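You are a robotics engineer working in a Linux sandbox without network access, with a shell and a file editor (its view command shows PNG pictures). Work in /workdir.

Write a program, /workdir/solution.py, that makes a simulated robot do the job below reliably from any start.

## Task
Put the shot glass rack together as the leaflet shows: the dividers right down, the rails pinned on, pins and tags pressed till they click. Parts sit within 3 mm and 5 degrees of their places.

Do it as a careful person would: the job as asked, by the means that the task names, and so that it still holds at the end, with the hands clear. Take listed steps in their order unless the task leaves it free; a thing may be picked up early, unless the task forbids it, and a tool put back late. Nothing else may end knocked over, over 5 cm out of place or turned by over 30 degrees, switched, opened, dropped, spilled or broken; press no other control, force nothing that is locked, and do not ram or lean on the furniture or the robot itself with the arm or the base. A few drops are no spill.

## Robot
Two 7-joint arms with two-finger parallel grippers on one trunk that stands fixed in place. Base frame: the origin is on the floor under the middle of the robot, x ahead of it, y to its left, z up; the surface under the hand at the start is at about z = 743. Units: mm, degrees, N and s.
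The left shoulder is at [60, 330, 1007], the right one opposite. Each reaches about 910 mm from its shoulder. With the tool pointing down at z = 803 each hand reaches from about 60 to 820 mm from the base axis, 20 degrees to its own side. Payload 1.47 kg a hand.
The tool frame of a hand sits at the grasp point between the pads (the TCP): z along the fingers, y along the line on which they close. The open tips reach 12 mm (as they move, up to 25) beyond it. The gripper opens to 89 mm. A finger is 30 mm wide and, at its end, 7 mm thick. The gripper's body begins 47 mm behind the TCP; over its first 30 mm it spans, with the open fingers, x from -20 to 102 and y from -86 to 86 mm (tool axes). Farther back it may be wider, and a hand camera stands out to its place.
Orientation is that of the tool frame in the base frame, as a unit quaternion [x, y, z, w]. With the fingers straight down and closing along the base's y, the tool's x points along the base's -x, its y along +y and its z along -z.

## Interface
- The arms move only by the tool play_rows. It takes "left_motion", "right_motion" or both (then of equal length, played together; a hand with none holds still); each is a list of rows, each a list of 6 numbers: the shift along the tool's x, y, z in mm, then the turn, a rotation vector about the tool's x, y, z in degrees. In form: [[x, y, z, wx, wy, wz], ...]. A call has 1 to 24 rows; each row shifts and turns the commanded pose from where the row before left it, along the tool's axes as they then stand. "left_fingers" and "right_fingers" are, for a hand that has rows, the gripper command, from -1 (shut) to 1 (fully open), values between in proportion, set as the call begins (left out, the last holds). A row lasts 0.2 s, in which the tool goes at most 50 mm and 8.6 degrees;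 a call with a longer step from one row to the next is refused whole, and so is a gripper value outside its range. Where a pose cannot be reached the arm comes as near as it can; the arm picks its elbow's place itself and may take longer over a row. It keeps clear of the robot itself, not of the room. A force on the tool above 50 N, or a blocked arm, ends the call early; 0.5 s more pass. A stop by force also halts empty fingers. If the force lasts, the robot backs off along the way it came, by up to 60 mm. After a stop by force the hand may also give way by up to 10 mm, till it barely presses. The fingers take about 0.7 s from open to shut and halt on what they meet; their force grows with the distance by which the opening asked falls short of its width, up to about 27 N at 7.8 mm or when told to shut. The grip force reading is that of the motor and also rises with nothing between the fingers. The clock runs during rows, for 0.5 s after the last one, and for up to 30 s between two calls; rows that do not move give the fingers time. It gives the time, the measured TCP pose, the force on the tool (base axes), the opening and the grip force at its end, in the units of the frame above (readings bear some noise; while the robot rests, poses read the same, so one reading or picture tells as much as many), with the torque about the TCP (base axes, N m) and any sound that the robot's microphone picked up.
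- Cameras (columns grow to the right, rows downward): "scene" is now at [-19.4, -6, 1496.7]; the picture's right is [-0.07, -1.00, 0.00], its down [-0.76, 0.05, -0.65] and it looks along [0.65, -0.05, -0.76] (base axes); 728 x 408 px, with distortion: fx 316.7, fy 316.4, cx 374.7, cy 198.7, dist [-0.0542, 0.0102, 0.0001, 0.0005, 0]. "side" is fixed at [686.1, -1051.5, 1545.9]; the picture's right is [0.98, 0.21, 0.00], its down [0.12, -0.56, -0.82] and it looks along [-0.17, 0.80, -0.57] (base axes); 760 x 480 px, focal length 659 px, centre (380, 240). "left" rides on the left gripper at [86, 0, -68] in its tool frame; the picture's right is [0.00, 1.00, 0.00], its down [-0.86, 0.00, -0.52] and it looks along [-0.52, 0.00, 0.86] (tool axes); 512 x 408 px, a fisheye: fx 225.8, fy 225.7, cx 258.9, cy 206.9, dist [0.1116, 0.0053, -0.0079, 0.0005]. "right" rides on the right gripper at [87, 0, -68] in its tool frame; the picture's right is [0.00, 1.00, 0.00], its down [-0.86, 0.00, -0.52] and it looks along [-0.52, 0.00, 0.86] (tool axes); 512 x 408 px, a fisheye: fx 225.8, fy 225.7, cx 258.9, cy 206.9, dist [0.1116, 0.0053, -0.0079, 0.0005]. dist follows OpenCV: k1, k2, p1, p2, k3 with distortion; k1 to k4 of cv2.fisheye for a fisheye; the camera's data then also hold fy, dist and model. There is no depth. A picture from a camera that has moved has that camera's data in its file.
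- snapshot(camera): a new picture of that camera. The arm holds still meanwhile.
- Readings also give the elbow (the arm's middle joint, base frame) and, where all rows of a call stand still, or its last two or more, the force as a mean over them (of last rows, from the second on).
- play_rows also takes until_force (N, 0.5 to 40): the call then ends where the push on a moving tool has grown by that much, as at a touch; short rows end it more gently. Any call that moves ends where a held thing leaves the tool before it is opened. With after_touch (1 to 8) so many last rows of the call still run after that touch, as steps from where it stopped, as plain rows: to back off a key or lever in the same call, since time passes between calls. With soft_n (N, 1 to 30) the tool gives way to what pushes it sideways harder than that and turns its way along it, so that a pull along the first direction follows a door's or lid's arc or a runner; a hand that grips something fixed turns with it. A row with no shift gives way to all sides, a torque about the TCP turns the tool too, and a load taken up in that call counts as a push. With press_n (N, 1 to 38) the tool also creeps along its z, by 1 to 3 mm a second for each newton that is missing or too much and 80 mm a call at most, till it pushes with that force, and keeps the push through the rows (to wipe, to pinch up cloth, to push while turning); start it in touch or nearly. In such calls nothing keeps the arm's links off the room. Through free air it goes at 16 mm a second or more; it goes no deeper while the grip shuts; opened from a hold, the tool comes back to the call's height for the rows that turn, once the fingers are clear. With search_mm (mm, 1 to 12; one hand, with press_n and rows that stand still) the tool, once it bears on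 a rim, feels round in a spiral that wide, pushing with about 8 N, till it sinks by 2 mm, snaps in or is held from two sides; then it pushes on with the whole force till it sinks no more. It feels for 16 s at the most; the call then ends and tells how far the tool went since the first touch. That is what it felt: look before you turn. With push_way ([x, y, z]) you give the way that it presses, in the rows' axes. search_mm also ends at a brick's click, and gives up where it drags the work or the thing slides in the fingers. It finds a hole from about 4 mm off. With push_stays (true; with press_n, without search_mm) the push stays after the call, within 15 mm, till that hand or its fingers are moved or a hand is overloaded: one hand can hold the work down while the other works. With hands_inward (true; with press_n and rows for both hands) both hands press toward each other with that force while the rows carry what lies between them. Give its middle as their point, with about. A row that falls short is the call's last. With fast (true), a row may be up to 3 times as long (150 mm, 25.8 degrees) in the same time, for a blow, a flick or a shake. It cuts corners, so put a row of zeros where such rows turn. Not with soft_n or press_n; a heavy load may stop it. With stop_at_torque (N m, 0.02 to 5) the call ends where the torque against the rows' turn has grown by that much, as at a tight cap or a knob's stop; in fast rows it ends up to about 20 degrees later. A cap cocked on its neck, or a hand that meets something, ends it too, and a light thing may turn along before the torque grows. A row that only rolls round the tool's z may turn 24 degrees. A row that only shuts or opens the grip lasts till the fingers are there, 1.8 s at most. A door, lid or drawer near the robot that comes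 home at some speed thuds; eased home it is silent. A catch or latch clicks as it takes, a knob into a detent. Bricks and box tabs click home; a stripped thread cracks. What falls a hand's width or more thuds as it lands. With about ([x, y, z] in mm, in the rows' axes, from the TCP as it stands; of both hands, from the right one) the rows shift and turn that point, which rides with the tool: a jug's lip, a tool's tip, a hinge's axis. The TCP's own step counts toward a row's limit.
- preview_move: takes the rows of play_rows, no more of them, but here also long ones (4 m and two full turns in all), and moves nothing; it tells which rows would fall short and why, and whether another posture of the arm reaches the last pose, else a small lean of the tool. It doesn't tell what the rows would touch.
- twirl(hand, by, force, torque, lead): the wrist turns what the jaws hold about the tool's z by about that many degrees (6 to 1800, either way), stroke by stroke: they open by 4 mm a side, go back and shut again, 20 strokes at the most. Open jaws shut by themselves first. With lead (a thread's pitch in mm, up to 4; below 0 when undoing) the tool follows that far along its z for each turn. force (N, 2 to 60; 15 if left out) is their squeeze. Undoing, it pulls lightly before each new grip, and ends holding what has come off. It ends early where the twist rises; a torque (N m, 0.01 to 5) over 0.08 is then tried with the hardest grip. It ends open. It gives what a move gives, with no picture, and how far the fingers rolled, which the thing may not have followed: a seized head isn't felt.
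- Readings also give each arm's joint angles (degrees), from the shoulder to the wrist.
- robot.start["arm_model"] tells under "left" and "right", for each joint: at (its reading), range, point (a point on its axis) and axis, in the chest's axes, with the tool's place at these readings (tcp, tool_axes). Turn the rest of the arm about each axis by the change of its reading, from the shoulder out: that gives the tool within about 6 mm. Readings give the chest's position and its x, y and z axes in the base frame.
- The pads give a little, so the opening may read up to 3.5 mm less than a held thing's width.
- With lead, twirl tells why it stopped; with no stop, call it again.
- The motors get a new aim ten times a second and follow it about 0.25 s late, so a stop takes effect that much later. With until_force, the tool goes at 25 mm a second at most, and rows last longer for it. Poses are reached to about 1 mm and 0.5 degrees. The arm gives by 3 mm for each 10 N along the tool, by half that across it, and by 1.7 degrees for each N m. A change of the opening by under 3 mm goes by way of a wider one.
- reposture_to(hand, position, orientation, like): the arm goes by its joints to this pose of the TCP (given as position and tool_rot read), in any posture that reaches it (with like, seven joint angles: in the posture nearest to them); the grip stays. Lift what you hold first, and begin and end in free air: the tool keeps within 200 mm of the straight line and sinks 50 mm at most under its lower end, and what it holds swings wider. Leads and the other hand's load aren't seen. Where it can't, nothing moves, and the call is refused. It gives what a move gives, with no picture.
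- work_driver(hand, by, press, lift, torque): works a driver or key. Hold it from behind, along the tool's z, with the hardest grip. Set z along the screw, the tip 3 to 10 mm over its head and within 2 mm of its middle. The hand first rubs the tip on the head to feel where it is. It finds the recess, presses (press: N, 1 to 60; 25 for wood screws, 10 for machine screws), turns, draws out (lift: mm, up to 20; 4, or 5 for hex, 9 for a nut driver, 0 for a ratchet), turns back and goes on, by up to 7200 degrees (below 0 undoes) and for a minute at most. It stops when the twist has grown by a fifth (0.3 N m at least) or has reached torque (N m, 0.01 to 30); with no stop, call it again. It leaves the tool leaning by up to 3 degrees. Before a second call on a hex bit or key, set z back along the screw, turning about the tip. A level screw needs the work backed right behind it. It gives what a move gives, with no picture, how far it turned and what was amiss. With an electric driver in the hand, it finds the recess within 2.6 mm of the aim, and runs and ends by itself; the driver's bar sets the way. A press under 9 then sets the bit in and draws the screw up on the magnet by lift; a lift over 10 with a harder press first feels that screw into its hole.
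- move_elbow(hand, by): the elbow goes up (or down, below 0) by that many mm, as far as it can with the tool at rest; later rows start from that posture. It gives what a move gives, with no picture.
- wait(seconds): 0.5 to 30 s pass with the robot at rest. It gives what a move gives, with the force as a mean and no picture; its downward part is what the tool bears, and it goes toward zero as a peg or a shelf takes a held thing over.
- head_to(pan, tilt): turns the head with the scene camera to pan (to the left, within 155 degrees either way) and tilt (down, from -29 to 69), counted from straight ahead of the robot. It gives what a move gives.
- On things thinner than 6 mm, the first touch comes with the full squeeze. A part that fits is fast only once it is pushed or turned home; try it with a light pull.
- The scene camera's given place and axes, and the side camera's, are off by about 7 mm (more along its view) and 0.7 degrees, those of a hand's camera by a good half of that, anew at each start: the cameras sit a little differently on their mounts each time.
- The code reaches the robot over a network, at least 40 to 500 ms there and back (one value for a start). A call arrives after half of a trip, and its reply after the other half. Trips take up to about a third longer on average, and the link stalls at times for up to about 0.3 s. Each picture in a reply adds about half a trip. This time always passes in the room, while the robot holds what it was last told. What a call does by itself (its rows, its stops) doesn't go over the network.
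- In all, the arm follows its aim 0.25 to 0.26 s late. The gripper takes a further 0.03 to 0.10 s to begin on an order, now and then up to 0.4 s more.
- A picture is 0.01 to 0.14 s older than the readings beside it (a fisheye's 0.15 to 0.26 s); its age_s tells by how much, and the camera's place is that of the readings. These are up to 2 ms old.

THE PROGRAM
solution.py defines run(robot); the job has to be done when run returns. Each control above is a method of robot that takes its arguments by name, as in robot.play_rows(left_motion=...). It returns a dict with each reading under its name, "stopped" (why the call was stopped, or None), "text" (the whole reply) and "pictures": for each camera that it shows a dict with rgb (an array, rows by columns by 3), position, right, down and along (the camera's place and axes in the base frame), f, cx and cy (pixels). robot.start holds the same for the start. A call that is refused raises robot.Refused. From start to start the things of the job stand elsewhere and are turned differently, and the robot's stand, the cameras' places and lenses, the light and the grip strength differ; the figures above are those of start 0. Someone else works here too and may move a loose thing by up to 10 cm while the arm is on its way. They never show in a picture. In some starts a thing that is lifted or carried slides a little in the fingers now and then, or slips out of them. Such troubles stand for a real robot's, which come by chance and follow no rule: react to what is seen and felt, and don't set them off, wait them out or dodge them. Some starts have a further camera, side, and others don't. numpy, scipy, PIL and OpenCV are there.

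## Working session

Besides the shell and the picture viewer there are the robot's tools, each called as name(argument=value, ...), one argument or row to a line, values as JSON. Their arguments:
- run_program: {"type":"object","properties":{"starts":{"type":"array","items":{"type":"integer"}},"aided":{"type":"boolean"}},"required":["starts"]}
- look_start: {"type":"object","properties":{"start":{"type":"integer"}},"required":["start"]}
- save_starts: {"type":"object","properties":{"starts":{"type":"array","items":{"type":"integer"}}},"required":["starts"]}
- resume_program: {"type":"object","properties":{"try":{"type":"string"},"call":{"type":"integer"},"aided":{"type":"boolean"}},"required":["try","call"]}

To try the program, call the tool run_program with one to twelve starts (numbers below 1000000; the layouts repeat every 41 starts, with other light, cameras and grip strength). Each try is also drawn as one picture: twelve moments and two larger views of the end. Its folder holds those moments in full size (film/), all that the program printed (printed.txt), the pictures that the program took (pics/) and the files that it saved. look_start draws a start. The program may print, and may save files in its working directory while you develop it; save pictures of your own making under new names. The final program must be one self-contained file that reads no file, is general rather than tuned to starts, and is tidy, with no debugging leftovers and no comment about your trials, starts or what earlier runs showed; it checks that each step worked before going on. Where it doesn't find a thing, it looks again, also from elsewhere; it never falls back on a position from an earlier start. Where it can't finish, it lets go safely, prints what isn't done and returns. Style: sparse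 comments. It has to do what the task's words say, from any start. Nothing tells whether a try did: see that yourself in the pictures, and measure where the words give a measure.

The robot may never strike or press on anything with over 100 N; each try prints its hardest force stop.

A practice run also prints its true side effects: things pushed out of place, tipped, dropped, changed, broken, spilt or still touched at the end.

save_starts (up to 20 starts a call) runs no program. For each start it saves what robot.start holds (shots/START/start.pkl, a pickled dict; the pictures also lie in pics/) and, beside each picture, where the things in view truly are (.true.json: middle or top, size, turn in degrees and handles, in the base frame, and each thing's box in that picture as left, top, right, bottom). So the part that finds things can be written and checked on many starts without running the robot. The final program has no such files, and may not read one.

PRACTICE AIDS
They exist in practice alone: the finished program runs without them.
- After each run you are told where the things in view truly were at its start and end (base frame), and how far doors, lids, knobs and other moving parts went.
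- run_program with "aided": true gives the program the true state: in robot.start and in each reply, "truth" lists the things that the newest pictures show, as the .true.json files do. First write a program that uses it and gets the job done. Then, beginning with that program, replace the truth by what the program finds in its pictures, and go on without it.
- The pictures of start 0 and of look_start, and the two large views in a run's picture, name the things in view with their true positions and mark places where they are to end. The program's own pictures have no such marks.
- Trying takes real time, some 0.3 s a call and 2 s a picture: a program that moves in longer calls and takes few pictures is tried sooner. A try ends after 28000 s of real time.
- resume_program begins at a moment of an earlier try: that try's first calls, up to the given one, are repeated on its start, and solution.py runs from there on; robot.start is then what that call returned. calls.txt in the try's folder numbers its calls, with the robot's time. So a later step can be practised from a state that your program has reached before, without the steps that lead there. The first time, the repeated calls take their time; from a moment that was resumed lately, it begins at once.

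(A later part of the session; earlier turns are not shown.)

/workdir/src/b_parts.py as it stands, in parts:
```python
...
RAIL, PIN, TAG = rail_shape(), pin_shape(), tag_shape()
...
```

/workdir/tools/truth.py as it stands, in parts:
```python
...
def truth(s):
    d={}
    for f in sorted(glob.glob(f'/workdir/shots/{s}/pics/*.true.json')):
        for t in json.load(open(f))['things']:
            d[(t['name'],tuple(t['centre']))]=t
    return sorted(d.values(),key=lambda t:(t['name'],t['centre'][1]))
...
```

```bash
cd /workdir && cat src/c_vision.py src/d_search.py
```

```text
def sample(image, uv):
    points = np.asarray(uv, np.float32).reshape(-1, 2)
    rows = -(-len(points) // 1024)
    grid = np.zeros((max(rows, 1) * 1024, 2), np.float32)
    grid[:len(points)] = points
    values = cv2.remap(image, grid.reshape(-1, 1024, 2), None, cv2.INTER_LINEAR)
    return values.reshape(-1)[:len(points)].reshape(np.shape(uv)[:-1])


class Camera:
    """What is learnt of a hand's camera: how it sits on its mount, and its colour cast."""

    def __init__(self, picture):
        self.mount = Pose()
        pixels = np.asarray(picture["rgb"], np.float32)[30:240, 60:-60].reshape(-1, 3)
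        pixels = pixels[pixels.max(1) < 245]
        pixels = pixels[pixels.mean(1) >= np.median(pixels.mean(1))]
        self.cast = np.median(pixels / pixels.mean(1, keepdims=True), axis=0)


def blur(image, sigma):
    return cv2.GaussianBlur(image.astype(np.float32), (0, 0), sigma)


class View:
    """One picture of a hand's camera; grippers are the boxes of the hands as they stood."""

    def __init__(self, picture, camera, grippers):
        self.camera, self.grippers = camera, grippers
        axes = np.array([picture["right"], picture["down"], picture["along"]], float).T
        self.given = Pose(picture["position"], Rotation.from_matrix(axes).as_matrix())
        self.focal = vec(picture["f"], picture.get("fy", picture["f"]))
        self.centre = vec(picture["cx"], picture["cy"])
        self.dist = np.array(picture["dist"], float)
        self.rgb = np.asarray(picture["rgb"])
        self.images = {}

    @property
    def pose(self):
        return self.given @ self.camera.mount

    def project(self, points):
        local, k = self.pose.local(points), self.dist
        r = np.hypot(local[..., 0], local[..., 1]) + 1e-9
        t = np.minimum(np.arctan2(r, local[..., 2]), 1.5)
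        bent = t * (1 + t * t * (k[0] + t * t * (k[1] + t * t * (k[2] + t * t * k[3]))))
        return local[..., :2] * (bent / r)[..., None] * self.focal + self.centre

    def sees(self, points, boxes=()):
        eye, uv = self.pose.p, self.project(points)
        seen = (np.linalg.norm(uv - self.centre, axis=-1) < 262) & (uv > 4).all(-1)
        seen &= (uv < vec(self.rgb.shape[1] - 5, self.rgb.shape[0] - 55)).all(-1)
        for hiding, margin in ((self.grippers, 1.5), (boxes, -0.3)):
            for box in hiding:
                if seen.any():
                    seen[seen] = ~box.hides(eye, points[seen], margin)
        return seen

    def channel(self, colour):
        """Brightness, or how far the colour stands out from grey."""
        if colour not in self.images:
            r, g, b = np.moveaxis(self.rgb / self.camera.cast, 2, 0)
            image = {"grey": lambda: 60 * np.log((r + g + b) / 3 + 25),
                     "light": lambda: np.maximum(np.maximum(r, g), b) + 15,
                     "cream": lambda: np.clip(3 * (np.minimum(r, g) - b), -15, 50),
                     "red": lambda: np.maximum(r - np.maximum(g, b) - np.maximum(g - b, 0), 0),
                     "yellow": lambda: np.maximum(np.minimum(r, g) - b - 0.5 * np.maximum(r - 1.4 * g, 0), 0),
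                     "green": lambda: np.maximum(g - np.maximum(r, b), 0),
                     "blue": lambda: np.maximum(b - np.maximum(r, g), 0)}[colour]()
            self.images[colour] = blur(image, 0.9 if colour == "cream" else 0.6)
        return self.images[colour]

    def mask(self, colour):
        """From 0 to 1, where the picture looks like a thing of that colour."""
        if (colour, "mask") not in self.images:
            grey, light = self.channel("grey"), self.channel("light")
            if colour == "dark":
                mask = (blur(grey, 9) - grey) / 6
            elif colour == "ridge":
                mask = (cv2.morphologyEx(grey, cv2.MORPH_TOPHAT, np.ones((7, 7))) - 2) / 6
            elif colour == "rim":
                mask = np.minimum(self.mask("ridge"), 1 - self.mask("cream"))
            elif colour == "mesh":
                mask = blur(self.mask("rim"), 5) / 0.4 - 2 * blur(self.mask("cream"), 5)
            elif colour == "cream":
                mask = np.minimum((self.channel(colour) / light - 0.04) / 0.06, (0.2 - self.channel("yellow") / light) / 0.05)
                mask = np.minimum(mask, (0.1 - self.channel("green") / light) / 0.03)
            else:
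                mask = (self.channel(colour) / light - (0.16 if colour in ("green", "blue") else 0.2)) / 0.12
            self.images[colour, "mask"] = np.clip(mask, 0, 1).astype(np.float32)
        return self.images[colour, "mask"]


def outline(shape, eye):
    """Points, ways along and ways outward of the shape's outline as seen from eye (own axes)."""
    ahead = unit(-eye)
    across = unit(np.cross(ahead, Z if abs(ahead[2]) < 0.9 else X))
    axes = np.array([across, np.cross(ahead, across), ahead]).T

    def flatten(points):
        c = (points - eye) @ axes
        return c[:, :2] / np.maximum(c[:, 2:], 1.0) * np.linalg.norm(eye)

    loops = [hull[cv2.convexHull(flatten(hull).astype(np.float32), returnPoints=False)[:, 0]] for hull in shape.hulls]
    found = [np.zeros((0, 3, 3))]
    for loop in loops:
        sides = np.roll(loop, -1, 0) - loop
        rays = unit(loop + sides / 2 - eye)
        ends = np.cumsum(np.linalg.norm(np.cross(sides, rays), axis=1))
        at = np.arange(shape.spacing / 2, ends[-1], shape.spacing)
        i = np.searchsorted(ends, at)
        starts = np.r_[0, ends[:-1]]
        points = loop[i] + sides[i] * ((at - starts[i]) / (ends[i] - starts[i]))[:, None]
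        outward = unit(np.cross(sides[i], points - eye))
        outward *= np.sign(np.sum(outward * (points - loop.mean(0)), axis=1))[:, None]
        keep = np.ones(len(points), bool)
        for other in loops:
            if other is not loop:
                a, q = flatten(other), flatten(points + outward)
                d = np.roll(a, -1, 0) - a
                turns = d[:, 0] * (q[:, None, 1] - a[:, 1]) - d[:, 1] * (q[:, None, 0] - a[:, 0])
                keep &= ~((turns > 0).all(1) | (turns < 0).all(1))
        found.append(np.stack([points, unit(sides[i]), outward], 1)[keep])
    return np.concatenate(found)


def edge_points(view, thing, boxes):
    """For each kind of edge that the view should show: channel, points, pixels, normals and sure polarity."""
    shape, pose = thing.shape, thing.pose
    eye = pose.local(view.pose.p)
    facing = np.sum(unit(eye - shape.marks[:, 0]) * shape.marks[:, 3], axis=1) > 0.25
    kinds = [("grey", shape.marks[facing, :3], list(boxes) + thing.boxes())]
    if shape.hulls:
        kinds.append((shape.colour, outline(shape, eye), boxes))
    for colour, edges, hiding in kinds:
        edges = edges[view.sees(pose(edges[:, 0]), hiding)] if len(edges) else edges
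        if len(edges):
            uv = view.project(pose(edges[:, 0]))
            normals = unit(view.project(pose(edges[:, 0] + 0.2 * edges[:, 1])) - uv)[:, ::-1] * vec(1, -1)
            outward = view.project(pose(edges[:, 0] + 0.2 * edges[:, 2])) - uv
            normals *= np.where(np.sum(normals * outward, axis=1) < 0, -1, 1)[:, None]
            # Beyond an edge whose side is turned away, the ground may be brighter or darker.
            sure = (colour != "grey") | (np.sum(edges[:, 2] * (eye - edges[:, 0]), axis=1) > 0)
            yield colour, edges[:, 0], uv, normals, sure


def match_edges(view, thing, reach, boxes=()):
    """Seeks each edge across its way. Gives points, normals, pixels found and weights."""
    found = [(np.zeros((0, 3)), np.zeros((0, 2)), np.zeros((0, 2)), np.zeros(0))]
    offsets = np.arange(-reach - 1, reach + 1.01, 0.5)
    for colour, points, uv, normals, sure in edge_points(view, thing, boxes):
        line = uv[:, None] + offsets[:, None] * normals[:, None]
        along = normals[:, None, ::-1] * vec(1, -1)
        profile = sum(sample(view.channel(colour), line + k * along) for k in (-1, 0, 1)) / 3
        fall = profile[:, :-2] - profile[:, 2:]
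        if reach <= 2:
            fall[~sure] = np.abs(fall[~sure])
        middle = fall[:, 1:-1]
        peaks = np.where((middle >= fall[:, :-2]) & (middle > fall[:, 2:]), np.maximum(middle, 0), 0)
        best = np.argmax(np.sqrt(peaks) * np.exp(-0.5 * (offsets[2:-2] / (0.8 * reach)) ** 2), axis=1)
        rows = np.arange(len(uv))
        a, b, c = (fall[rows, best + k] for k in range(3))
        shift = offsets[best + 2] + 0.5 * np.clip(0.5 * (a - c) / np.minimum(a - 2 * b + c, -1e-6), -0.5, 0.5)
        weights = np.clip(peaks[rows, best] / (1.5 if colour == "grey" else 2.5) - 1, 0, 1)
        found.append((points, normals, uv + shift[:, None] * normals, weights))
    return tuple(np.concatenate(part) for part in zip(*found))


def misses(view, pose, match):
    return np.sum((view.project(pose(match[0])) - match[2]) * match[1], axis=1)


def solve(residuals, weights, prior, spread, scale):
    """A few robust Gauss-Newton steps from zero; prior is where the parameters' prior lies."""
    x = np.zeros(len(spread))
    base = residuals(x)
    J = np.stack([(residuals(step) - base) / 0.02 for step in np.eye(len(x)) * 0.02], 1)
    for _ in range(5):
        w = weights / (1 + ((base + J @ x) / scale) ** 2) ** 2 / (2 * scale) ** 2
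        x = np.linalg.solve(J.T @ (J * w[:, None]) + np.diag(spread ** -2.0), prior / spread ** 2 - J.T @ (w * base))
    return x


def fit(views, thing, boxes=(), spread=None, reaches=(5, 3, 2, 2)):
    """Fits a thing to the views. spread: how far it may be from its guess, in mm and degrees (own axes)."""
    spread, guess, pose = vec(*(spread or thing.shape.spread)), thing.pose, thing.pose
    for reach in reaches:
        matches = [match_edges(view, Thing(thing.shape, pose), reach, boxes) for view in views]
        weights = np.concatenate([match[3] for match in matches])
        if weights.sum() < 12:
            return Thing(thing.shape, pose, 0.0)

        def residuals(step):
            moved = pose.nudged(step)
            return np.concatenate([misses(view, moved, match) for view, match in zip(views, matches)])

        step = solve(residuals, weights, pose.offset_to(guess), spread, 0.5 * reach)
        error = residuals(step)
        pose = pose.nudged(step)
    return Thing(thing.shape, pose, float(np.mean(weights * np.exp(-0.5 * (error / 0.9) ** 2))))


CELL = 2.5
CLEAR = 0.6


def evidence(views, colour, low, high, boxes):
    """On a grid in space, the share of the views that show the colour there."""
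    count = np.ceil((high - low) / CELL).astype(int) + 1
    rows, columns = np.indices(count[:2]).astype(np.float32) / 4
    axes = [low[i] + 4 * CELL * np.arange(count[i] // 4 + 2) for i in (0, 1)]
    plane = np.stack(np.meshgrid(*axes, [0.0], indexing="ij"), -1)[:, :, 0]

    def spread_out(coarse):
        return cv2.remap(coarse.astype(np.float32), columns, rows, cv2.INTER_LINEAR)

    shown, seen = np.zeros((2, count[2], *count[:2]), np.float32)
    for view in views:
        for k in range(count[2]):
            points = plane + (low[2] + k * CELL) * Z
            if k % 4 == 0:
                nearness = np.minimum(250 / np.linalg.norm(points - view.pose.p, axis=-1), 1) ** 2
                middle = points + min(1.5, count[2] - 1) * CELL * Z
                visible = view.sees(middle, boxes)
                if colour == "cream":
                    for box in boxes:
                        if box.half.max() > 200:
                            visible &= ~box.hides(view.pose.p, 4 * middle - 3 * view.pose.p, 8)
                weight = spread_out(visible * nearness)
            shown[k] += weight * cv2.remap(view.mask(colour), spread_out(view.project(points)), None, cv2.INTER_LINEAR)
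            seen[k] += weight
    return (shown / (seen + 0.03)) ** 2


def stances(shape, rests, floors):
    """Each way that the shape may rest: which rest, its turn and the height of its origin."""
    for index, rest in enumerate(rests):
        depth = -(shape.corners @ rest.T)[:, 2].min() if shape.hulls else 0
        yaws = shape.yaws
        if abs(rest[2, 2]) > 0.99:
            yaws = yaws[:1] if shape is PIN else yaws[yaws < 180]
        yield from ((index, turn(Z, yaw) @ rest, floor + depth) for floor in floors for yaw in yaws)


def guesses(views, shape, ways, centre, half, boxes):
    """Score, rest, place and turn of the poses that match the shape's clues, best first."""
    core = shape.clues[0][1]
    heights = np.array([(core @ R.T)[:, 2] + z for _, R, z in ways])
    margin = int(max(np.linalg.norm(points, axis=1).max() for _, points, _ in shape.clues) / CELL) + 2
    reach = vec(*half, 0) + margin * CELL
    low, high = at_height(centre - reach, heights.min()), at_height(centre + reach, heights.max())
    grids = {mask: evidence(views, mask, low, high, boxes) for mask in {clue[0] for clue in shape.clues}}
    grid = grids[shape.clues[0][0]]
    rows, columns = np.array(grid.shape[1:]) - 2 * margin
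    strides, found = np.array([grid.shape[2], 1, grid[0].size]), []
    for rest, R, z in ways:
        def cells_of(points):
            cells = np.round((points @ R.T + (z - low[2]) * Z) / CELL).astype(int) + (margin, margin, 0)
            return cells[(cells[:, 2] >= 0) & (cells[:, 2] < len(grid))]

        inner = cells_of(core)
        rough = sum(grid[k, i:i + rows, j:j + columns] for i, j, k in inner[::len(inner) // 9]).ravel()
        places = np.flatnonzero(rough > 2.0)
        starts, scores = (places // columns * strides[0] + places % columns)[:, None], np.zeros(rows * columns, np.float32)
        for mask, points, weight in shape.clues:
            cells = cells_of(points)
            cells = cells[(cells[:, 2] >= inner[:, 2].min() - 1) & (cells[:, 2] <= inner[:, 2].max() + 1)]
            cells = cells[::1 + len(cells) // 60]
            scores[places] += weight * grids[mask].ravel()[starts + cells @ strides].sum(1) / max(len(cells), 1)
        scores = scores.reshape(rows, columns)
        peaks = np.argwhere((scores > 0.15) & (scores == cv2.dilate(scores, np.ones((7, 7)))))
        for i, j in sorted(peaks, key=lambda peak: -scores[tuple(peak)])[:12]:
            found.append((float(scores[i, j]), rest, at_height(low + CELL * vec(i + margin, j + margin, 0), z), R))
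    return sorted(found, key=lambda guess: -guess[0])


def best_views(views, point, boxes=(), count=4):
    around = point + 12 * np.r_[np.eye(3), -np.eye(3)[:2]]
    worth = [view.sees(around, boxes).mean() / np.linalg.norm(view.pose.p - point) for view in views]
    return [views[i] for i in np.argsort(worth)[::-1][:count] if worth[i] > 0]


def unlike(shape, left, count):
    """The best of the guesses round the first one that differ from each other."""
    ends = np.eye(3)[2 if shape is PIN else 0] * np.abs(shape.corners).max() * vec(-1, 1)[:, None]
    chosen = []
    for score, rest, p, R in left:
        if len(chosen) == count or score < 0.5 * left[0][0]:
            break
        same = [other for other in chosen if other[0] == rest]
        if np.linalg.norm(p - left[0][2]) < (20 if shape.hulls else 200) and len(same) < (2 if shape.hulls else count) \
                and all(np.abs(Pose(p, R)(ends) - pose(ends)).max() > 5 for _, pose in same):
            chosen.append((rest, Pose(p, R)))
    return [pose for _, pose in chosen]


def judged(views, thing, boxes):
    """Lowers a fit's quality where some view does not show the thing's colour all over it."""
    if not thing.shape.hulls:
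        return thing
    points, shares = thing.pose(thing.shape.clues[0][1]), []
    for view in views:
        seen = view.sees(points, boxes)
        if seen.mean() > 0.25:
            mask = view.mask(thing.shape.colour)
            if thing.shape in (LONG, SHORT):
                mask = np.maximum(view.mask("cream"), view.mask("blue"))
            shares.append(sample(cv2.dilate(mask, np.ones((3, 3))), view.project(points[seen])).mean())
    fill = np.mean(np.square(shares)) if shares else 0.0
    return Thing(thing.shape, thing.pose, float(np.sqrt(thing.quality) * fill))


def apart(thing, others):
    inside = thing.pose(thing.shape.clues[0][1])
    return all(np.mean(np.min([box.distance(inside) for box in other.boxes()], axis=0) < 3) < 0.25 for other in others)


def search(views, shape, centre, half, boxes=(), floors=(MAT_Z,), count=1, known=()):
    """Up to count things of this shape within half of centre that are not known yet, the clearest first."""
    things = []
    for rests in shape.rests:
        left = guesses(views, shape, list(stances(shape, rests, floors)), centre, half, boxes)
        for _ in range(count + 4):
            places = np.array([guess[2] for guess in left]).reshape(-1, 3)
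            free = np.ones(len(left), bool)
            for box in boxes_of(list(known) + [thing for thing in things if thing.quality > CLEAR]):
                free &= box.distance(places) > 7
            left, places = [guess for guess, keep in zip(left, free) if keep], places[free]
            if not left:
                break
            near = best_views(views, places[0], boxes) if shape.hulls else views
            hiding = list(boxes) + boxes_of([thing for thing in things if thing.quality > CLEAR])
            for pose in unlike(shape, left, 6 if shape.hulls else 16) if near else ():
                thing = judged(near, fit(near, Thing(shape, pose), hiding), hiding)
                if not shape.hulls or thing.pose(shape.corners)[:, 2].min() > BENCH_Z - 3.5:
                    things.append(thing)
                    thing.score = left[0][0]
            left = [guess for guess, far in zip(left, np.linalg.norm(places - places[0], axis=1) > 10) if far]
            ranked, things = sorted(things, key=lambda thing: -thing.quality), []
            for thing in ranked:
                if apart(thing, things + list(known)):
                    things.append(thing)
            if not shape.hulls:
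                return things[:1]
        if len(things) >= count and things[count - 1].quality > CLEAR:
            break
    return things[:count + 1]


def meshes(views, centre, half):
    """Where the views show most of the rack's mesh."""
    low, high = at_height(centre - vec(*half, 0) - 80, MAT_Z + 10), at_height(centre + vec(*half, 0) + 80, MAT_Z + 10)
    density = cv2.blur(evidence(views, "mesh", low, high, ())[0], (65, 65), borderType=cv2.BORDER_CONSTANT)
    return low + CELL * vec(*np.unravel_index(np.argmax(blur(density, 6)), density.shape), 0)


def rack_in(view, rough):
    """The rack as one view shows it, while that camera's mount is still uncertain."""
    ways = [(0, turn(Z, rough.yaw + by), MAT_Z + lift) for by in (-1.5, 0, 1.5) for lift in (-4, 0, 4)]
    left = guesses([view], RACK, ways, rough.p, (16, 16), ())
    tries = [fit([view], Thing(RACK_WITH_FLOOR, pose), spread=(5, 5, 5, 1, 1, 2), reaches=(5, 4, 3, 3))
             for pose in [rough] + (unlike(RACK, left, 3) if left else [])]
    return max(tries, key=lambda thing: thing.quality)


def calibrate(views, rack):
    """Fits the cameras' mounts and the pose of the rack, which stands on the mat."""
    views = [view for view in views if view.sees(rack(RACK_WITH_FLOOR.marks[:, 0])).mean() > 0.6]
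    kept = [(view, match_edges(view, thing, 2.5)) for view in views for thing in [rack_in(view, rack)] if thing.quality > 0.55]
    cameras = list({view.camera: None for view in views})
    if len(cameras) < 2 or any(sum(view.camera is camera for view, _ in kept) < 3 for camera in cameras):
        raise Setback("the rack is not clear enough to check the cameras on")
    weights = np.concatenate([match[3] for _, match in kept])
    spread = np.r_[20, 20, 0.1, 0.05, 0.05, 5, np.tile([5, 5, 5, 1, 1, 1], 2)]
    for scale in (8, 4, 2, 1, 0.6):
        before = [camera.mount for camera in cameras]

        def residuals(step):
            for camera, mount, nudge in zip(cameras, before, step[6:].reshape(-1, 6)):
                camera.mount = mount.nudged(nudge)
            return np.concatenate([misses(view, rack.nudged(step[:6]), match) for view, match in kept])

        resting = flat(at_height(rack.p, MAT_Z), rack.yaw)
        prior = np.concatenate([rack.offset_to(resting)] + [mount.offset_to(Pose()) for mount in before])
        step = solve(residuals, weights, prior, spread, scale)
        error = residuals(step)
        rack = rack.nudged(step[:6])
    print([round(float(np.median(np.abs(misses(view, rack, match)))),2) for view, match in kept])
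    return rack, float(np.median(np.abs(error[weights > 0.5])))
```

```bash
cd /workdir && cat src/e_arms.py tools/debug.py tools/lib.py tools/exp_survey.py
```

```text
STILL = [[0.0] * 6]
TRAVEL_Z = 900.0


def shoulder(hand):
    return vec(60, 330 * SIDE[hand], 1007)


def toward_shoulder(hand, pose):
    """The flange's place, and the way from it to the wrist joint (tool axes)."""
    flange = pose(vec(0, 0, -247))
    return flange, unit((shoulder(hand) - flange) @ pose.R * vec(1, 1, 0))


def spare_reach(hand, pose):
    flange, way = toward_shoulder(hand, pose)
    return 640 - np.linalg.norm(flange + 76 * pose.R @ way - shoulder(hand))


def wrist_roll(hand, pose):
    """About where the last joint stands at this pose; it ends near 175 degrees either way."""
    return wrap(SIDE[hand] * heading(-toward_shoulder(hand, pose)[1]) - 5)


def strain(hand, pose):
    """How awkward a pose is for the arm; infinite out of reach."""
    spare = spare_reach(hand, pose)
    if spare < 0 or spare > 470:
        return np.inf
    return max(0, abs(wrist_roll(hand, pose)) - 140) / 20 + max(0, 25 - spare) / 25


def within_reach(hand, pose, spare=12):
    for _ in range(3):
        inward = unit(at_height(shoulder(hand) - pose(vec(0, 0, -247)), 0))
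        pose = pose.shifted(inward * max(0, spare - spare_reach(hand, pose)))
    return pose


def viewpoint(target, yaw, distance, pitch=0.0):
    R = down(yaw, pitch)
    return Pose(target - R @ (CAMERA_AT + distance * CAMERA_WAY), R)


def lean_and_yaw(R):
    lean = turn_between(-Z, R[:, 2])
    return turn_vector(lean), heading(-(lean.T @ R)[:, 0])


def sweep(start, goal, step=46.0, rounds=0):
    """Poses a row apart from start to goal, turning the short way plus so many full rounds."""
    (lean, yaw), (last_lean, last_yaw) = lean_and_yaw(start.R), lean_and_yaw(goal.R)
    by = wrap(last_yaw - yaw) + 360 * rounds
    count = int(max(1, np.ceil(np.linalg.norm(goal.p - start.p) / step), abs(by) // 8.4))
    while True:
        poses = [Pose(start.p + t * (goal.p - start.p),
                      Rotation.from_rotvec(lean + t * (last_lean - lean), degrees=True).as_matrix() @ down(yaw + t * by))
                 for t in np.linspace(0, 1, count + 1)]
        if np.linalg.norm(np.array(rows_along(poses))[:, 3:], axis=1).max() < 8.4:
            return poses[1:]
        count += 1


def rows_along(poses):
    return [a.offset_to(b).tolist() for a, b in zip(poses, poses[1:])]


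class Arms:
    def __init__(self, robot):
        self.robot, self.reading = robot, robot.start
        self.cameras = {}
        self.held = dict.fromkeys(HANDS)
        self.home = {hand: (self.pose(hand), robot.start[hand + "_joint angles"]) for hand in HANDS}
        self.sounds = []

    def pose(self, hand):
        return Pose(self.reading[hand + "_position"], Rotation.from_quat(self.reading[hand + "_tool_rot"]).as_matrix())

    def gap(self, hand):
        return self.reading[hand + "_finger_gap"]

    def force(self, hand):
        return vec(*self.reading[hand + "_ft_force"])

    def body(self, hand):
        """Boxes of the hand and its load, in the tool frame."""
        return finger_boxes(self.gap(hand)) + HAND_BODY + (self.held[hand].boxes() if self.held[hand] else [])

    def boxes(self, hand):
        return [box.moved(self.pose(hand)) for box in self.body(hand)]

    def view_of(self, hand, picture):
        other = OTHER[hand]
        hiding = [box.moved(self.pose(hand)) for box in finger_boxes(self.gap(hand))]
        hiding += [box.moved(self.pose(other)) for box in finger_boxes(self.gap(other)) + HAND_BODY]
        if hand not in self.cameras:
            self.cameras[hand] = Camera(picture)
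        return View(picture, self.cameras[hand], hiding)

    def look(self, hand):
        return self.view_of(hand, self.robot.snapshot(camera=hand)["pictures"][hand])

    def play(self, hand, rows, **options):
        """Plays the rows; tells whether they ran to their end."""
        for first in range(0, len(rows), 24):
            self.reading = self.robot.play_rows(**{hand + "_motion": rows[first:first + 24]}, **options)
            self.sounds.append(str(self.reading.get("heard") or ""))
            if self.reading["stopped"]:
                return False
        return True

    def grip(self, hand, gap):
        command = {hand + "_fingers": float(np.clip(gap / 44.5 - 1, -1, 1))}
        for _ in range(4):
            before = self.gap(hand)
            self.play(hand, STILL * 3, **command)
            if abs(self.gap(hand) - before) < 0.6 or (gap > 0 and abs(self.gap(hand) - gap) < 1):
                return

    def move(self, hand, goal, step=46.0, **options):
        start = self.pose(hand)
        return self.play(hand, rows_along([start] + sweep(start, goal, step)) + STILL * 2, **options)

    def near(self, hand, goal, mm, degrees):
        error = self.pose(hand).offset_to(goal)
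        return np.linalg.norm(error[:3]) < mm and np.linalg.norm(error[3:]) < degrees

    def settle(self, hand, goal, mm=0.7):
        for _ in range(6):
            if self.near(hand, goal, mm, 0.3):
                return
            if not self.move(hand, goal, 12):
                break
        if not self.near(hand, goal, 2.5, 1.2):
            raise Setback(f"the {hand} hand does not get to its place")

    def reaches(self, hand, poses):
        kept = poses[::-1][::-(-len(poses) // 23)][::-1]
        rows = rows_along([self.pose(hand)] + kept)
        try:
            return "fall short" not in self.robot.preview_move(**{hand + "_motion": rows})["text"]
        except self.robot.Refused:
            return False

    def routes(self, hand, goal):
        start = self.pose(hand)
        (_, yaw), (_, last_yaw) = lean_and_yaw(start.R), lean_and_yaw(goal.R)
        by = wrap(last_yaw - yaw)
        roll = self.reading[hand + "_joint angles"][6] + SIDE[hand] * by
        ways = sorted((0, -int(np.sign(by))), key=lambda rounds: abs(roll + SIDE[hand] * 360 * rounds))
        for rounds in ways:
            yield sweep(start, goal, rounds=rounds), 25
            for height in (TRAVEL_Z, TRAVEL_Z + 50, TRAVEL_Z + 110):
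                a, b = (within_reach(hand, Pose(at_height(end.p, max(height, end.p[2])), end.R)) for end in (start, goal))
                yield sweep(start, a) + sweep(a, b, rounds=rounds) + sweep(b, goal, 30), 18
            hub = Pose(vec(470, 250 * SIDE[hand], TRAVEL_Z + 90), start.R)
            turned = Pose(hub.p, goal.R)
            yield sweep(start, a) + sweep(a, hub) + sweep(hub, turned, rounds=rounds) + sweep(turned, b) + sweep(b, goal, 30), 18

    def route(self, hand, goal, obstacles, then=()):
        points = skin_of(self.body(hand), 22)
        obstacles = obstacles + self.boxes(OTHER[hand])
        at_ends = min(clearance(end(points), obstacles) for end in (self.pose(hand), goal))
        for poses, margin in self.routes(hand, goal):
            clear = all(clearance(pose(points), obstacles) > min(margin, at_ends - 2) for pose in poses)
            if clear and self.reaches(hand, poses + list(then)):
                return poses
        return None

    def park(self, hand, obstacles):
        self.travel(hand, Pose(vec(400, 430 * SIDE[hand], 980), down(70 * SIDE[hand])), obstacles, make_room=False)

    def travel(self, hand, goal, obstacles, then=(), make_room=True):
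        """Takes the hand to goal clear of the obstacles, in a posture that also reaches the poses in then."""
        poses = self.route(hand, goal, obstacles, then)
        if poses is None and make_room:
            self.park(OTHER[hand], obstacles)
            poses = self.route(hand, goal, obstacles, then)
        if poses is None:
            raise Setback(f"the {hand} hand finds no way to {np.round(goal.p)}")
        if not self.play(hand, rows_along([self.pose(hand)] + poses) + STILL * 2):
            raise Setback(f"the {hand} hand was stopped on its way: {self.reading['stopped']}")
        if not self.near(hand, goal, 15, 4):
            raise Setback(f"the {hand} hand fell short of {np.round(goal.p)}")


# ---- development logger ----
import pickle as _pickle, time as _time, traceback as _tb, sys as _sys
np.set_printoptions(precision=1, suppress=True, linewidth=220)
_out = None
def _say(*a):
    global _out
    if _out is None: _out = open('debug.txt', 'w') if 'LOG' in globals() else _sys.stdout
    _print(*a, file=_out, flush=True)
_print = print
class _Log:
    def __init__(s, robot):
        s.r, s.Refused, s.start = robot, robot.Refused, robot.start
        s.f = open('replies.pkl', 'wb'); s.n = 0; s.t0 = _time.time(); s.last = robot.start; s.pics = 0
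        s.put('start', {}, robot.start)
    def put(s, name, args, reply):
        d = dict(reply)
        if d.get('pictures'):
            d['pictures'] = {k: {**v, 'rgb': cv2.imencode('.png', v['rgb'])[1]} for k, v in d['pictures'].items()}
        _pickle.dump((name, args, d), s.f); s.f.flush()
    def __getattr__(s, name):
        def call(**args):
            try: reply = getattr(s.r, name)(**args)
            except s.Refused as e:
                s.put(name, args, {'refused': str(e)}); _say('   . REFUSED', name, str(e)[:200]); raise
            s.n += 1; s.put(name, args, reply); s.pics += name == 'snapshot'
            if name == 'preview_move' and 'fall short' in reply['text']: _say('   . preview', reply['text'][:260].replace('\n', ' '))
            if 'left_position' in reply:
                s.last = reply
                if reply['stopped'] or reply.get('heard'):
                    h = 'left' if 'left_motion' in args else 'right'
                    _say('   . #%d' % s.n, h, reply[h + '_position'], 'F', reply[h + '_ft_force'], 'gap', reply[h + '_finger_gap'], (reply['stopped'] or '')[:90], reply.get('heard') or '')
            return reply
        return call
def DBG(*a):
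    L = globals().get('LOG')
    _say('[#%d p%d %.0fs]' % (L.n, L.pics, L.last['clock']) if L else '', *a)
def fmt(P): return '%s yaw %.1f tilt %.1f' % (np.round(P.p, 1), P.yaw, angle(P.R[:, 2], Z))
_run = run
def run(robot):
    global LOG
    LOG = _Log(robot)
    for _f in globals().get('_hooks', []): _f()
    try: _run(LOG)
    except Exception: _tb.print_exc(file=_sys.stdout)
    print('END calls %d pics %d clock %.0f real %.0f cpu %.0f' % (LOG.n, LOG.pics, LOG.last['clock'], _time.time() - LOG.t0, _time.process_time()))
import glob,pickle,sys,time,json
for _f in sorted(glob.glob('/workdir/src/*.py')): exec(compile(open(_f).read(),_f,'exec'))
np.set_printoptions(precision=1,suppress=True,linewidth=200)
def entries(run):
    run=run if run.startswith('/') else '/workdir/runs/'+run
    out=[]
    with open(run+'/replies.pkl','rb') as f:
        while True:
            try: out.append(pickle.load(f))
            except (EOFError,pickle.UnpicklingError): return out
def decode(d):
    d=dict(d)
    if d.get('pictures'): d['pictures']={k:{**v,'rgb':cv2.imdecode(v['rgb'],1)} for k,v in d['pictures'].items()}
    return d
class Fake:
    class Refused(Exception): pass
    def __init__(s,start): s.start=start
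def load(run,first=False):
    """arms, list of views (each with .truth, .n, .reading)"""
    E=entries(run); A=Arms(Fake(decode(E[0][2]))); V=[]; n=0
    if first:
        for h in HANDS: A.view_of(h,A.reading['pictures'][h])
    for name,args,d in E[1:]:
        n+='refused' not in d
        if 'left_position' in d: A.reading=d
        if name=='snapshot' and args['camera'] in HANDS:
            v=A.view_of(args['camera'],decode(d)['pictures'][args['camera']]); v.truth=d.get('truth'); v.n=n; v.reading=A.reading; V.append(v)
    return A,V
def alltruth(V):
    d={}
    for v in V:
        for t in v.truth or []: d[(t['name'],tuple(t['centre']))]=t
    return list(d.values())
def mkview(l,cams):
    A=Arms(Fake(l['state'])); A.cameras=cams
    return A.view_of(l['cam'],l['pic'])
def draw(v,things=(),k=1,boxes=(),crop=None,at=None,wire=()):
    im=cv2.resize(v.rgb,None,fx=k,fy=k,interpolation=cv2.INTER_CUBIC)[...,::-1].copy(); pts=[]
    for t in things:
        for e in edge_points(v,t,boxes):
            for q in e[2]:
                pts.append(q); cv2.circle(im,tuple(np.round(((q+.5)*k-.5)*8).astype(int)),8 if k>1 else 4,(255,0,255) if t.shape.colour!='red' else (0,255,0),-1,cv2.LINE_AA,3)
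    for b in wire:
        c=b.corners()
        for i in range(8):
            for j in (1,2,4):
                if not i&j:
                    l=c[i]+np.linspace(0,1,20)[:,None]*(c[i|j]-c[i]); q=(v.project(l)+.5)*k-.5
                    cv2.polylines(im,[np.round(q*8).astype(np.int32)],False,(0,255,255),1,cv2.LINE_AA,3)
    if at is not None: pts=[v.project(np.array(at,float))]
    if crop and pts:
        c=np.clip((np.mean(pts,0)*k).astype(int),0,np.array(im.shape[1::-1])-1); im=np.pad(im,((crop,crop),(crop,crop),(0,0)))[c[1]:c[1]+2*crop,c[0]:c[0]+2*crop]
    elif crop: im=im[:2*crop,:2*crop]*0
    return im
def tile(ims,cols,out='/workdir/view/a.png'):
    ims=[np.dstack([i]*3) if i.ndim==2 else i for i in ims]
    H=max(i.shape[0] for i in ims);W=max(i.shape[1] for i in ims)
    ims=[np.pad(np.clip(i,0,255).astype(np.uint8),((0,H-i.shape[0]),(0,W-i.shape[1]),(0,0))) for i in ims]
    while len(ims)%cols: ims.append(ims[0]*0)
    cv2.imwrite(out,np.vstack([np.hstack(ims[i:i+cols]) for i in range(0,len(ims),cols)]))
def fmt(P): return '%s yaw %.1f tilt %.1f'%(np.round(P.p,1),P.yaw,angle(P.R[:,2],Z))

def run(robot):
    A = Arms(robot)
    rack = [t for t in robot.start['truth'] if t['name'] == 'shot glass rack'][0]
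    c = vec(*rack['centre'])
    obs = [Box.span((200, 1000), (-900, 900), (600, 815))]
    def shot(h, P):
        try: A.travel(h, within_reach(h, P), obs)
        except Setback as e: DBG('setback', e); return
        A.look(h); DBG(h, fmt(A.pose(h)), 'roll est %.0f' % wrist_roll(h, A.pose(h)), A.reading[h + '_joint angles'])
    A.park('right', obs)
    for yaw, d, pitch in ((0, 215, 0), (90, 190, 0), (180, 215, 0), (250, 200, 12)):
        shot('left', viewpoint(at_height(c, 775), yaw, d, pitch))
    for x, y, z, yaw in ((620, 330, 930, 200), (620, 260, 930, 90), (520, 300, 930, 15), (520, 180, 930, 5)):
        shot('left', Pose(vec(x, y, z), down(yaw)))
    A.park('left', obs)
    for yaw, d, pitch in ((0, 215, 0), (-90, 190, 0), (-180, 215, 0), (-250, 200, 12)):
        shot('right', viewpoint(at_height(c, 775), yaw, d, pitch))
    for x, y, z, yaw in ((620, -300, 930, -200), (720, -300, 930, -90), (700, -330, 930, -15), (470, -340, 930, -15), (470, -120, 930, -5)):
        shot('right', Pose(vec(x, y, z), down(yaw)))
```

```bash
cd /workdir; cat tools/t_search.py tools/truth.py; ls runs
```

```text
exec(open('/workdir/tools/lib.py').read())
NAME={'rack':'shot glass rack','rail':'top rail','pin':'push pin','tag':'rack tag'}
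def cmp(th,T):
    c=[t for t in T if t['name']==NAME.get(th.shape.name,th.shape.name)]
    if not c: return ''
    t=min(c,key=lambda t:np.linalg.norm(th.pose.p-t['centre']))
    return 'err %s true y%d t%d'%(np.round(th.pose.p-t['centre']),t['yaw'],t['tilt'])
for s in sys.argv[1].split(','):
    A,V=load('008_start'+s,True); T=alltruth(V[2:]); print('==',s)
    def S(views,shape,*a,**k):
        t=time.time(); r=search(views,shape,*a,**k)
        for th in r: print('  %-13s q%.2f s%.2f'%(shape.name,th.quality,th.score),fmt(th.pose),cmp(th,T))
        print('  time %.1f'%(time.time()-t)); return r
    c=meshes([V[2]],vec(620,30,0),(200,250)); rack=S([V[2]],RACK,c,(45,45),floors=(739,743,747))[0]
    p,e=calibrate(V[1:],rack.pose); rack=Thing(RACK,p); print(fmt(p),e)
    mat=S([V[7],V[16],V[15],V[6]],MAT,vec(650,20,0),(120,200))[0]
    hide=rack.boxes()+mat.boxes()[:2]
    m=mat.pose.p
    if 'd' in sys.argv[2]:
        S(V[4:8]+V[1:4],LONG,m+vec(0,200,0),(200,200),hide,count=2)
        S(V[4:8]+V[1:4],SHORT,m+vec(0,200,0),(200,200),hide,count=3)
    if 'r' in sys.argv[2]: S(V[12:],RAIL,m+vec(0,-200,0),(200,200),hide,count=2)
    if 'p' in sys.argv[2]:
        S(V[12:],PIN,m+vec(0,-270,0),(350,250),hide,count=4,floors=(741.5,745))
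        S(V[12:],TAG,m+vec(0,-270,0),(350,250),hide,count=2,floors=(741.5,745))
import json,glob,pickle
def truth(s):
    d={}
    for f in sorted(glob.glob(f'/workdir/shots/{s}/pics/*.true.json')):
        for t in json.load(open(f))['things']:
            d[(t['name'],tuple(t['centre']))]=t
    return sorted(d.values(),key=lambda t:(t['name'],t['centre'][1]))
def start(s): return pickle.load(open(f'/workdir/shots/{s}/start.pkl','rb'))
004_start0
005_start0
006_start0
007_start0
008_start11
008_start12
008_start22
008_start3
008_start37
008_start7
```

View /workdir/start0/pics/000_scene.png

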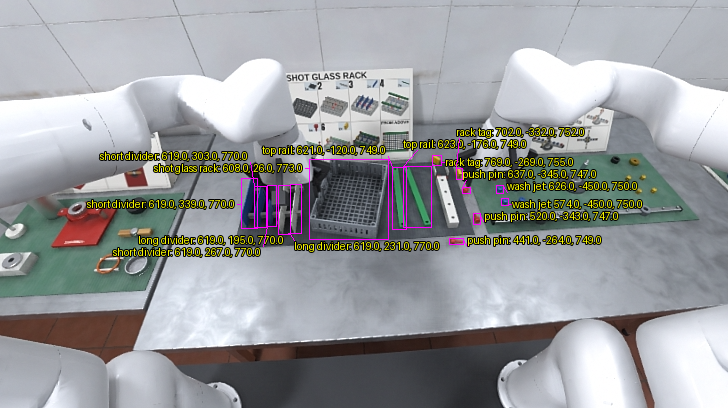

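View /workdir/start0/pics/000_side.png

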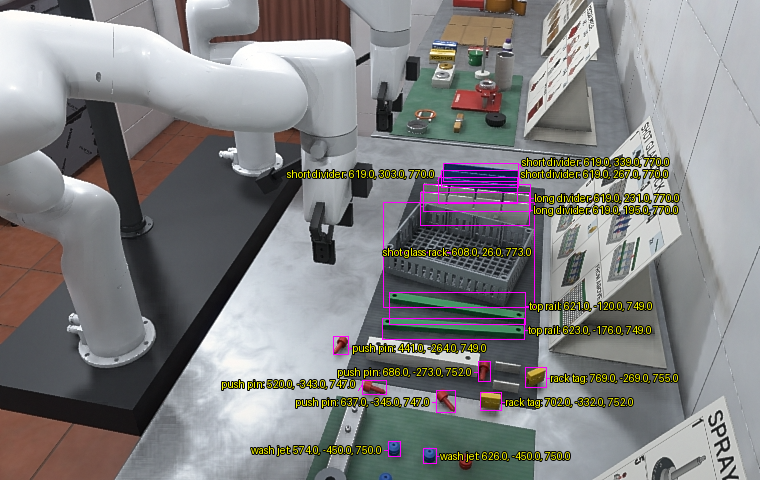

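```bash
cd /workdir && python3 - <<'E'
import sys; sys.path.insert(0,'tools')
from truth import *
for s in range(41):
    T=truth(s)
    sd=[t for t in T if t['name']=='short divider']
    r=[t for t in T if t['name']=='shot glass rack'][0]
    f=lambda t:'%d,%d,%d y%d t%d'%(*t['centre'],t['yaw'],t['tilt'])
    print(s,'R',f(r),'| TAG',' ; '.join(f(t) for t in T if t['name']=='rack tag'),'| PIN',' ; '.join(f(t) for t in T if t['name']=='push pin'))
print(T[0])
E
```

```text
0 R 608,26,773 y-13 t0 | TAG 702,-332,752 y92 t0 ; 769,-269,755 y130 t0 | PIN 637,-345,747 y-131 t77 ; 520,-343,747 y-89 t77 ; 686,-273,752 y178 t90 ; 441,-264,749 y168 t90
1 R 610,115,773 y-99 t0 | TAG 671,-235,752 y-77 t0 ; 793,-121,752 y109 t0 | PIN 593,-235,749 y82 t90 ; 648,-195,752 y-105 t90 ; 507,-192,752 y-80 t90 ; 609,-165,763 y-90 t0
2 R 614,121,773 y-93 t0 | TAG 706,-218,755 y155 t0 ; 717,-171,755 y76 t0 | PIN 660,-277,752 y-50 t90 ; 584,-275,752 y-8 t90 ; 652,-221,749 y-21 t90 ; 485,-197,752 y112 t90
3 R 583,-3,773 y165 t0 | TAG 801,-313,752 y-99 t0 ; 693,-275,755 y-26 t0 | PIN 568,-372,752 y-57 t90 ; 687,-368,749 y164 t90 ; 482,-294,752 y-4 t90 ; 559,-265,763 y-90 t0
4 R 613,-58,773 y-83 t0 | TAG 774,-446,752 y-161 t0 ; 771,-354,755 y28 t0 | PIN 726,-456,747 y-62 t78 ; 593,-431,752 y179 t90 ; 550,-394,752 y-73 t90 ; 689,-376,752 y21 t90
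5 R 645,93,773 y-83 t0 | TAG 841,-328,745 y169 t90 ; 843,-238,745 y-130 t90 | PIN 772,-324,752 y137 t90 ; 629,-323,752 y25 t90 ; 575,-279,749 y39 t90 ; 528,-209,752 y-17 t90
6 R 595,12,773 y-162 t0 | TAG 663,-322,755 y-124 t0 ; 800,-222,752 y116 t0 | PIN 581,-338,749 y30 t90 ; 517,-316,752 y28 t90 ; 659,-265,763 y-90 t0 ; 543,-231,750 y-3 t77
7 R 619,117,773 y-73 t0 | TAG 768,-250,745 y85 t90 ; 753,-190,755 y-98 t0 | PIN 658,-251,749 y179 t90 ; 534,-241,749 y-4 t90 ; 498,-240,749 y134 t90 ; 577,-190,752 y-78 t90
8 R 584,9,773 y77 t0 | TAG 738,-343,745 y-119 t90 ; 816,-303,752 y146 t0 | PIN 664,-375,752 y-10 t90 ; 519,-291,752 y76 t90 ; 602,-288,752 y-82 t90 ; 558,-234,754 y-7 t58
9 R 652,32,773 y98 t0 | TAG 862,-289,752 y127 t0 ; 864,-234,752 y-152 t0 | PIN 681,-361,749 y167 t90 ; 571,-347,747 y179 t77 ; 661,-303,752 y42 t90 ; 508,-284,763 y-134 t3
10 R 598,1,773 y-88 t0 | TAG 724,-255,759 y-90 t0 ; 779,-238,755 y-51 t10 | PIN 597,-349,747 y98 t77 ; 712,-342,748 y-162 t75 ; 435,-312,747 y-14 t77 ; 579,-298,752 y85 t90
11 R 601,-63,773 y6 t0 | TAG 707,-452,752 y96 t0 ; 831,-422,752 y31 t0 | PIN 507,-453,747 y111 t77 ; 656,-410,752 y75 t90 ; 550,-393,750 y-86 t77 ; 655,-345,763 y37 t7
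12 R 599,155,773 y177 t0 | TAG 908,-169,752 y156 t0 ; 724,-155,759 y-90 t0 | PIN 589,-244,749 y102 t90 ; 680,-224,752 y-144 t90 ; 627,-185,763 y165 t8 ; 535,-184,763 y49 t5
13 R 696,-29,773 y97 t0 | TAG 878,-382,752 y175 t0 ; 827,-298,755 y56 t11 | PIN 646,-395,749 y-63 t90 ; 753,-357,750 y-74 t77 ; 637,-353,752 y110 t90 ; 579,-341,752 y90 t90
14 R 653,138,773 y-85 t0 | TAG 778,-201,755 y-108 t10 ; 858,-134,752 y23 t0 | PIN 685,-274,752 y-46 t90 ; 552,-237,749 y-71 t90 ; 649,-215,752 y43 t90 ; 509,-165,763 y-90 t0
15 R 663,-11,773 y-176 t0 | TAG 807,-343,755 y28 t0 ; 863,-312,752 y-98 t0 | PIN 652,-372,752 y-94 t90 ; 594,-366,750 y-52 t77 ; 758,-356,752 y-90 t90 ; 561,-345,752 y82 t90
16 R 594,20,773 y26 t0 | TAG 739,-368,755 y-68 t0 ; 801,-258,752 y108 t0 | PIN 624,-318,752 y-156 t90 ; 562,-317,752 y-29 t90 ; 673,-289,752 y88 t90 ; 477,-276,752 y168 t90
17 R 652,-53,773 y-9 t0 | TAG 843,-395,752 y0 t0 ; 805,-359,755 y-68 t0 | PIN 556,-454,749 y-29 t90 ; 747,-412,752 y-139 t90 ; 668,-410,752 y-146 t90 ; 612,-404,752 y105 t90
18 R 691,130,773 y100 t0 | TAG 849,-313,752 y-160 t0 ; 837,-201,752 y10 t0 | PIN 658,-250,749 y68 t90 ; 511,-199,749 y160 t69 ; 659,-165,763 y-90 t0 ; 572,-139,752 y110 t90
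19 R 644,72,773 y-88 t0 | TAG 755,-311,755 y170 t10 ; 804,-227,755 y-55 t0 | PIN 532,-295,749 y14 t90 ; 568,-292,749 y-132 t90 ; 673,-286,747 y69 t77 ; 687,-245,752 y68 t90
20 R 629,63,773 y-98 t0 | TAG 679,-238,755 y119 t0 ; 772,-177,755 y95 t0 | PIN 705,-318,752 y95 t90 ; 627,-278,749 y16 t90 ; 580,-234,763 y5 t5 ; 437,-73,747 y-134 t77
21 R 646,74,773 y-84 t0 | TAG 801,-223,755 y-47 t0 ; 870,-212,752 y-149 t0 | PIN 614,-320,752 y-66 t90 ; 693,-298,749 y-111 t90 ; 579,-259,752 y81 t90 ; 729,-196,763 y-80 t2
22 R 617,65,773 y-7 t0 | TAG 797,-329,752 y-32 t0 ; 792,-207,745 y29 t90 | PIN 530,-346,747 y118 t77 ; 604,-300,752 y14 t90 ; 685,-289,752 y-90 t90 ; 559,-265,763 y-90 t0
23 R 589,139,773 y19 t0 | TAG 768,-251,752 y-67 t0 ; 733,-215,755 y137 t0 | PIN 536,-249,749 y166 t90 ; 612,-247,747 y-169 t77 ; 664,-205,752 y95 t90 ; 434,-142,747 y-96 t77
24 R 573,61,773 y177 t0 | TAG 679,-323,755 y123 t0 ; 724,-255,759 y-90 t0 | PIN 621,-325,752 y130 t90 ; 455,-324,749 y-37 t90 ; 491,-232,750 y-174 t77 ; 629,-213,750 y177 t77
25 R 694,8,773 y165 t0 | TAG 860,-349,752 y-138 t0 ; 802,-298,759 y-86 t14 | PIN 656,-376,752 y-41 t90 ; 713,-343,749 y-105 t90 ; 768,-326,752 y117 t90 ; 579,-312,752 y155 t90
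26 R 613,32,773 y-102 t0 | TAG 744,-374,755 y104 t0 ; 745,-241,755 y-64 t0 | PIN 575,-345,747 y45 t77 ; 532,-319,752 y58 t90 ; 650,-303,752 y-156 t90 ; 607,-300,752 y139 t90
27 R 579,11,773 y83 t0 | TAG 713,-330,755 y-33 t9 ; 793,-255,752 y139 t0 | PIN 655,-334,749 y7 t90 ; 513,-324,749 y-3 t90 ; 582,-309,752 y-161 t90 ; 448,-299,749 y-124 t90
28 R 574,14,773 y179 t0 | TAG 756,-284,755 y-112 t0 ; 789,-225,752 y13 t0 | PIN 610,-371,752 y-13 t90 ; 711,-345,749 y133 t90 ; 534,-302,752 y100 t90 ; 559,-265,763 y-90 t0
29 R 617,2,773 y14 t0 | TAG 740,-320,755 y-172 t0 ; 724,-255,759 y-90 t0 | PIN 628,-320,752 y122 t90 ; 547,-301,752 y-177 t90 ; 446,-293,747 y132 t77 ; 609,-265,763 y-90 t0
30 R 658,12,773 y-87 t0 | TAG 757,-406,755 y74 t0 ; 774,-255,759 y-90 t0 | PIN 712,-362,749 y130 t90 ; 617,-359,747 y76 t77 ; 661,-285,763 y-62 t7 ; 508,-258,749 y-104 t90
31 R 594,122,773 y-94 t0 | TAG 797,-262,752 y41 t0 ; 714,-178,755 y-22 t0 | PIN 558,-245,749 y155 t90 ; 673,-220,749 y-7 t90 ; 513,-192,752 y58 t90 ; 588,-186,762 y53 t10
32 R 635,16,773 y-88 t0 | TAG 808,-329,755 y15 t9 ; 836,-229,752 y10 t0 | PIN 616,-367,752 y28 t90 ; 541,-337,749 y62 t90 ; 630,-314,752 y74 t90 ; 728,-296,752 y106 t90
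33 R 677,-77,773 y90 t0 | TAG 742,-445,752 y22 t0 ; 774,-355,759 y-90 t0 | PIN 603,-476,752 y-64 t90 ; 703,-408,752 y-86 t90 ; 647,-391,752 y84 t90 ; 415,-329,749 y82 t90
34 R 618,19,773 y-87 t0 | TAG 725,-367,755 y117 t0 ; 792,-267,752 y125 t0 | PIN 579,-319,752 y131 t90 ; 503,-316,752 y101 t90 ; 666,-291,752 y-70 t90 ; 559,-265,763 y-90 t0
35 R 616,49,773 y90 t0 | TAG 797,-347,752 y71 t0 ; 826,-221,752 y72 t0 | PIN 496,-353,747 y73 t77 ; 645,-352,747 y-111 t77 ; 751,-278,752 y135 t90 ; 642,-208,761 y-57 t180
36 R 651,51,773 y1 t0 | TAG 776,-327,755 y-118 t0 ; 753,-196,755 y98 t0 | PIN 531,-311,749 y173 t90 ; 617,-303,749 y-150 t90 ; 659,-215,763 y-90 t0 ; 698,-196,763 y114 t3
37 R 578,53,773 y-10 t0 | TAG 693,-338,755 y-137 t0 ; 731,-294,752 y-3 t0 | PIN 543,-313,749 y174 t90 ; 522,-297,748 y171 t80 ; 639,-297,747 y-93 t77 ; 428,-269,749 y58 t90
38 R 588,-3,773 y-92 t0 | TAG 721,-411,755 y-22 t10 ; 773,-305,755 y-97 t0 | PIN 503,-401,749 y113 t90 ; 549,-390,747 y-39 t77 ; 648,-387,749 y9 t90 ; 585,-357,752 y16 t90
39 R 621,3,773 y9 t0 | TAG 631,-307,755 y76 t0 ; 696,-256,758 y95 t10 | PIN 567,-368,752 y-72 t90 ; 637,-364,749 y171 t90 ; 549,-317,752 y29 t90 ; 332,-224,749 y-131 t90
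40 R 588,34,773 y-87 t0 | TAG 772,-252,755 y-76 t0 ; 696,-246,755 y-6 t0 | PIN 558,-342,749 y74 t90 ; 486,-329,752 y154 t90 ; 611,-302,752 y-17 t90 ; 659,-265,763 y-90 t0
{'name': 'long divider', 'centre': [619.0, 195.0, 770.0], 'size': [239.0, 3.0, 54.0], 'yaw': 0.0, 'tilt': 0, 'foot_top_z': [743.0, 797.0], 'box': [364, 171, 471, 190]}
```

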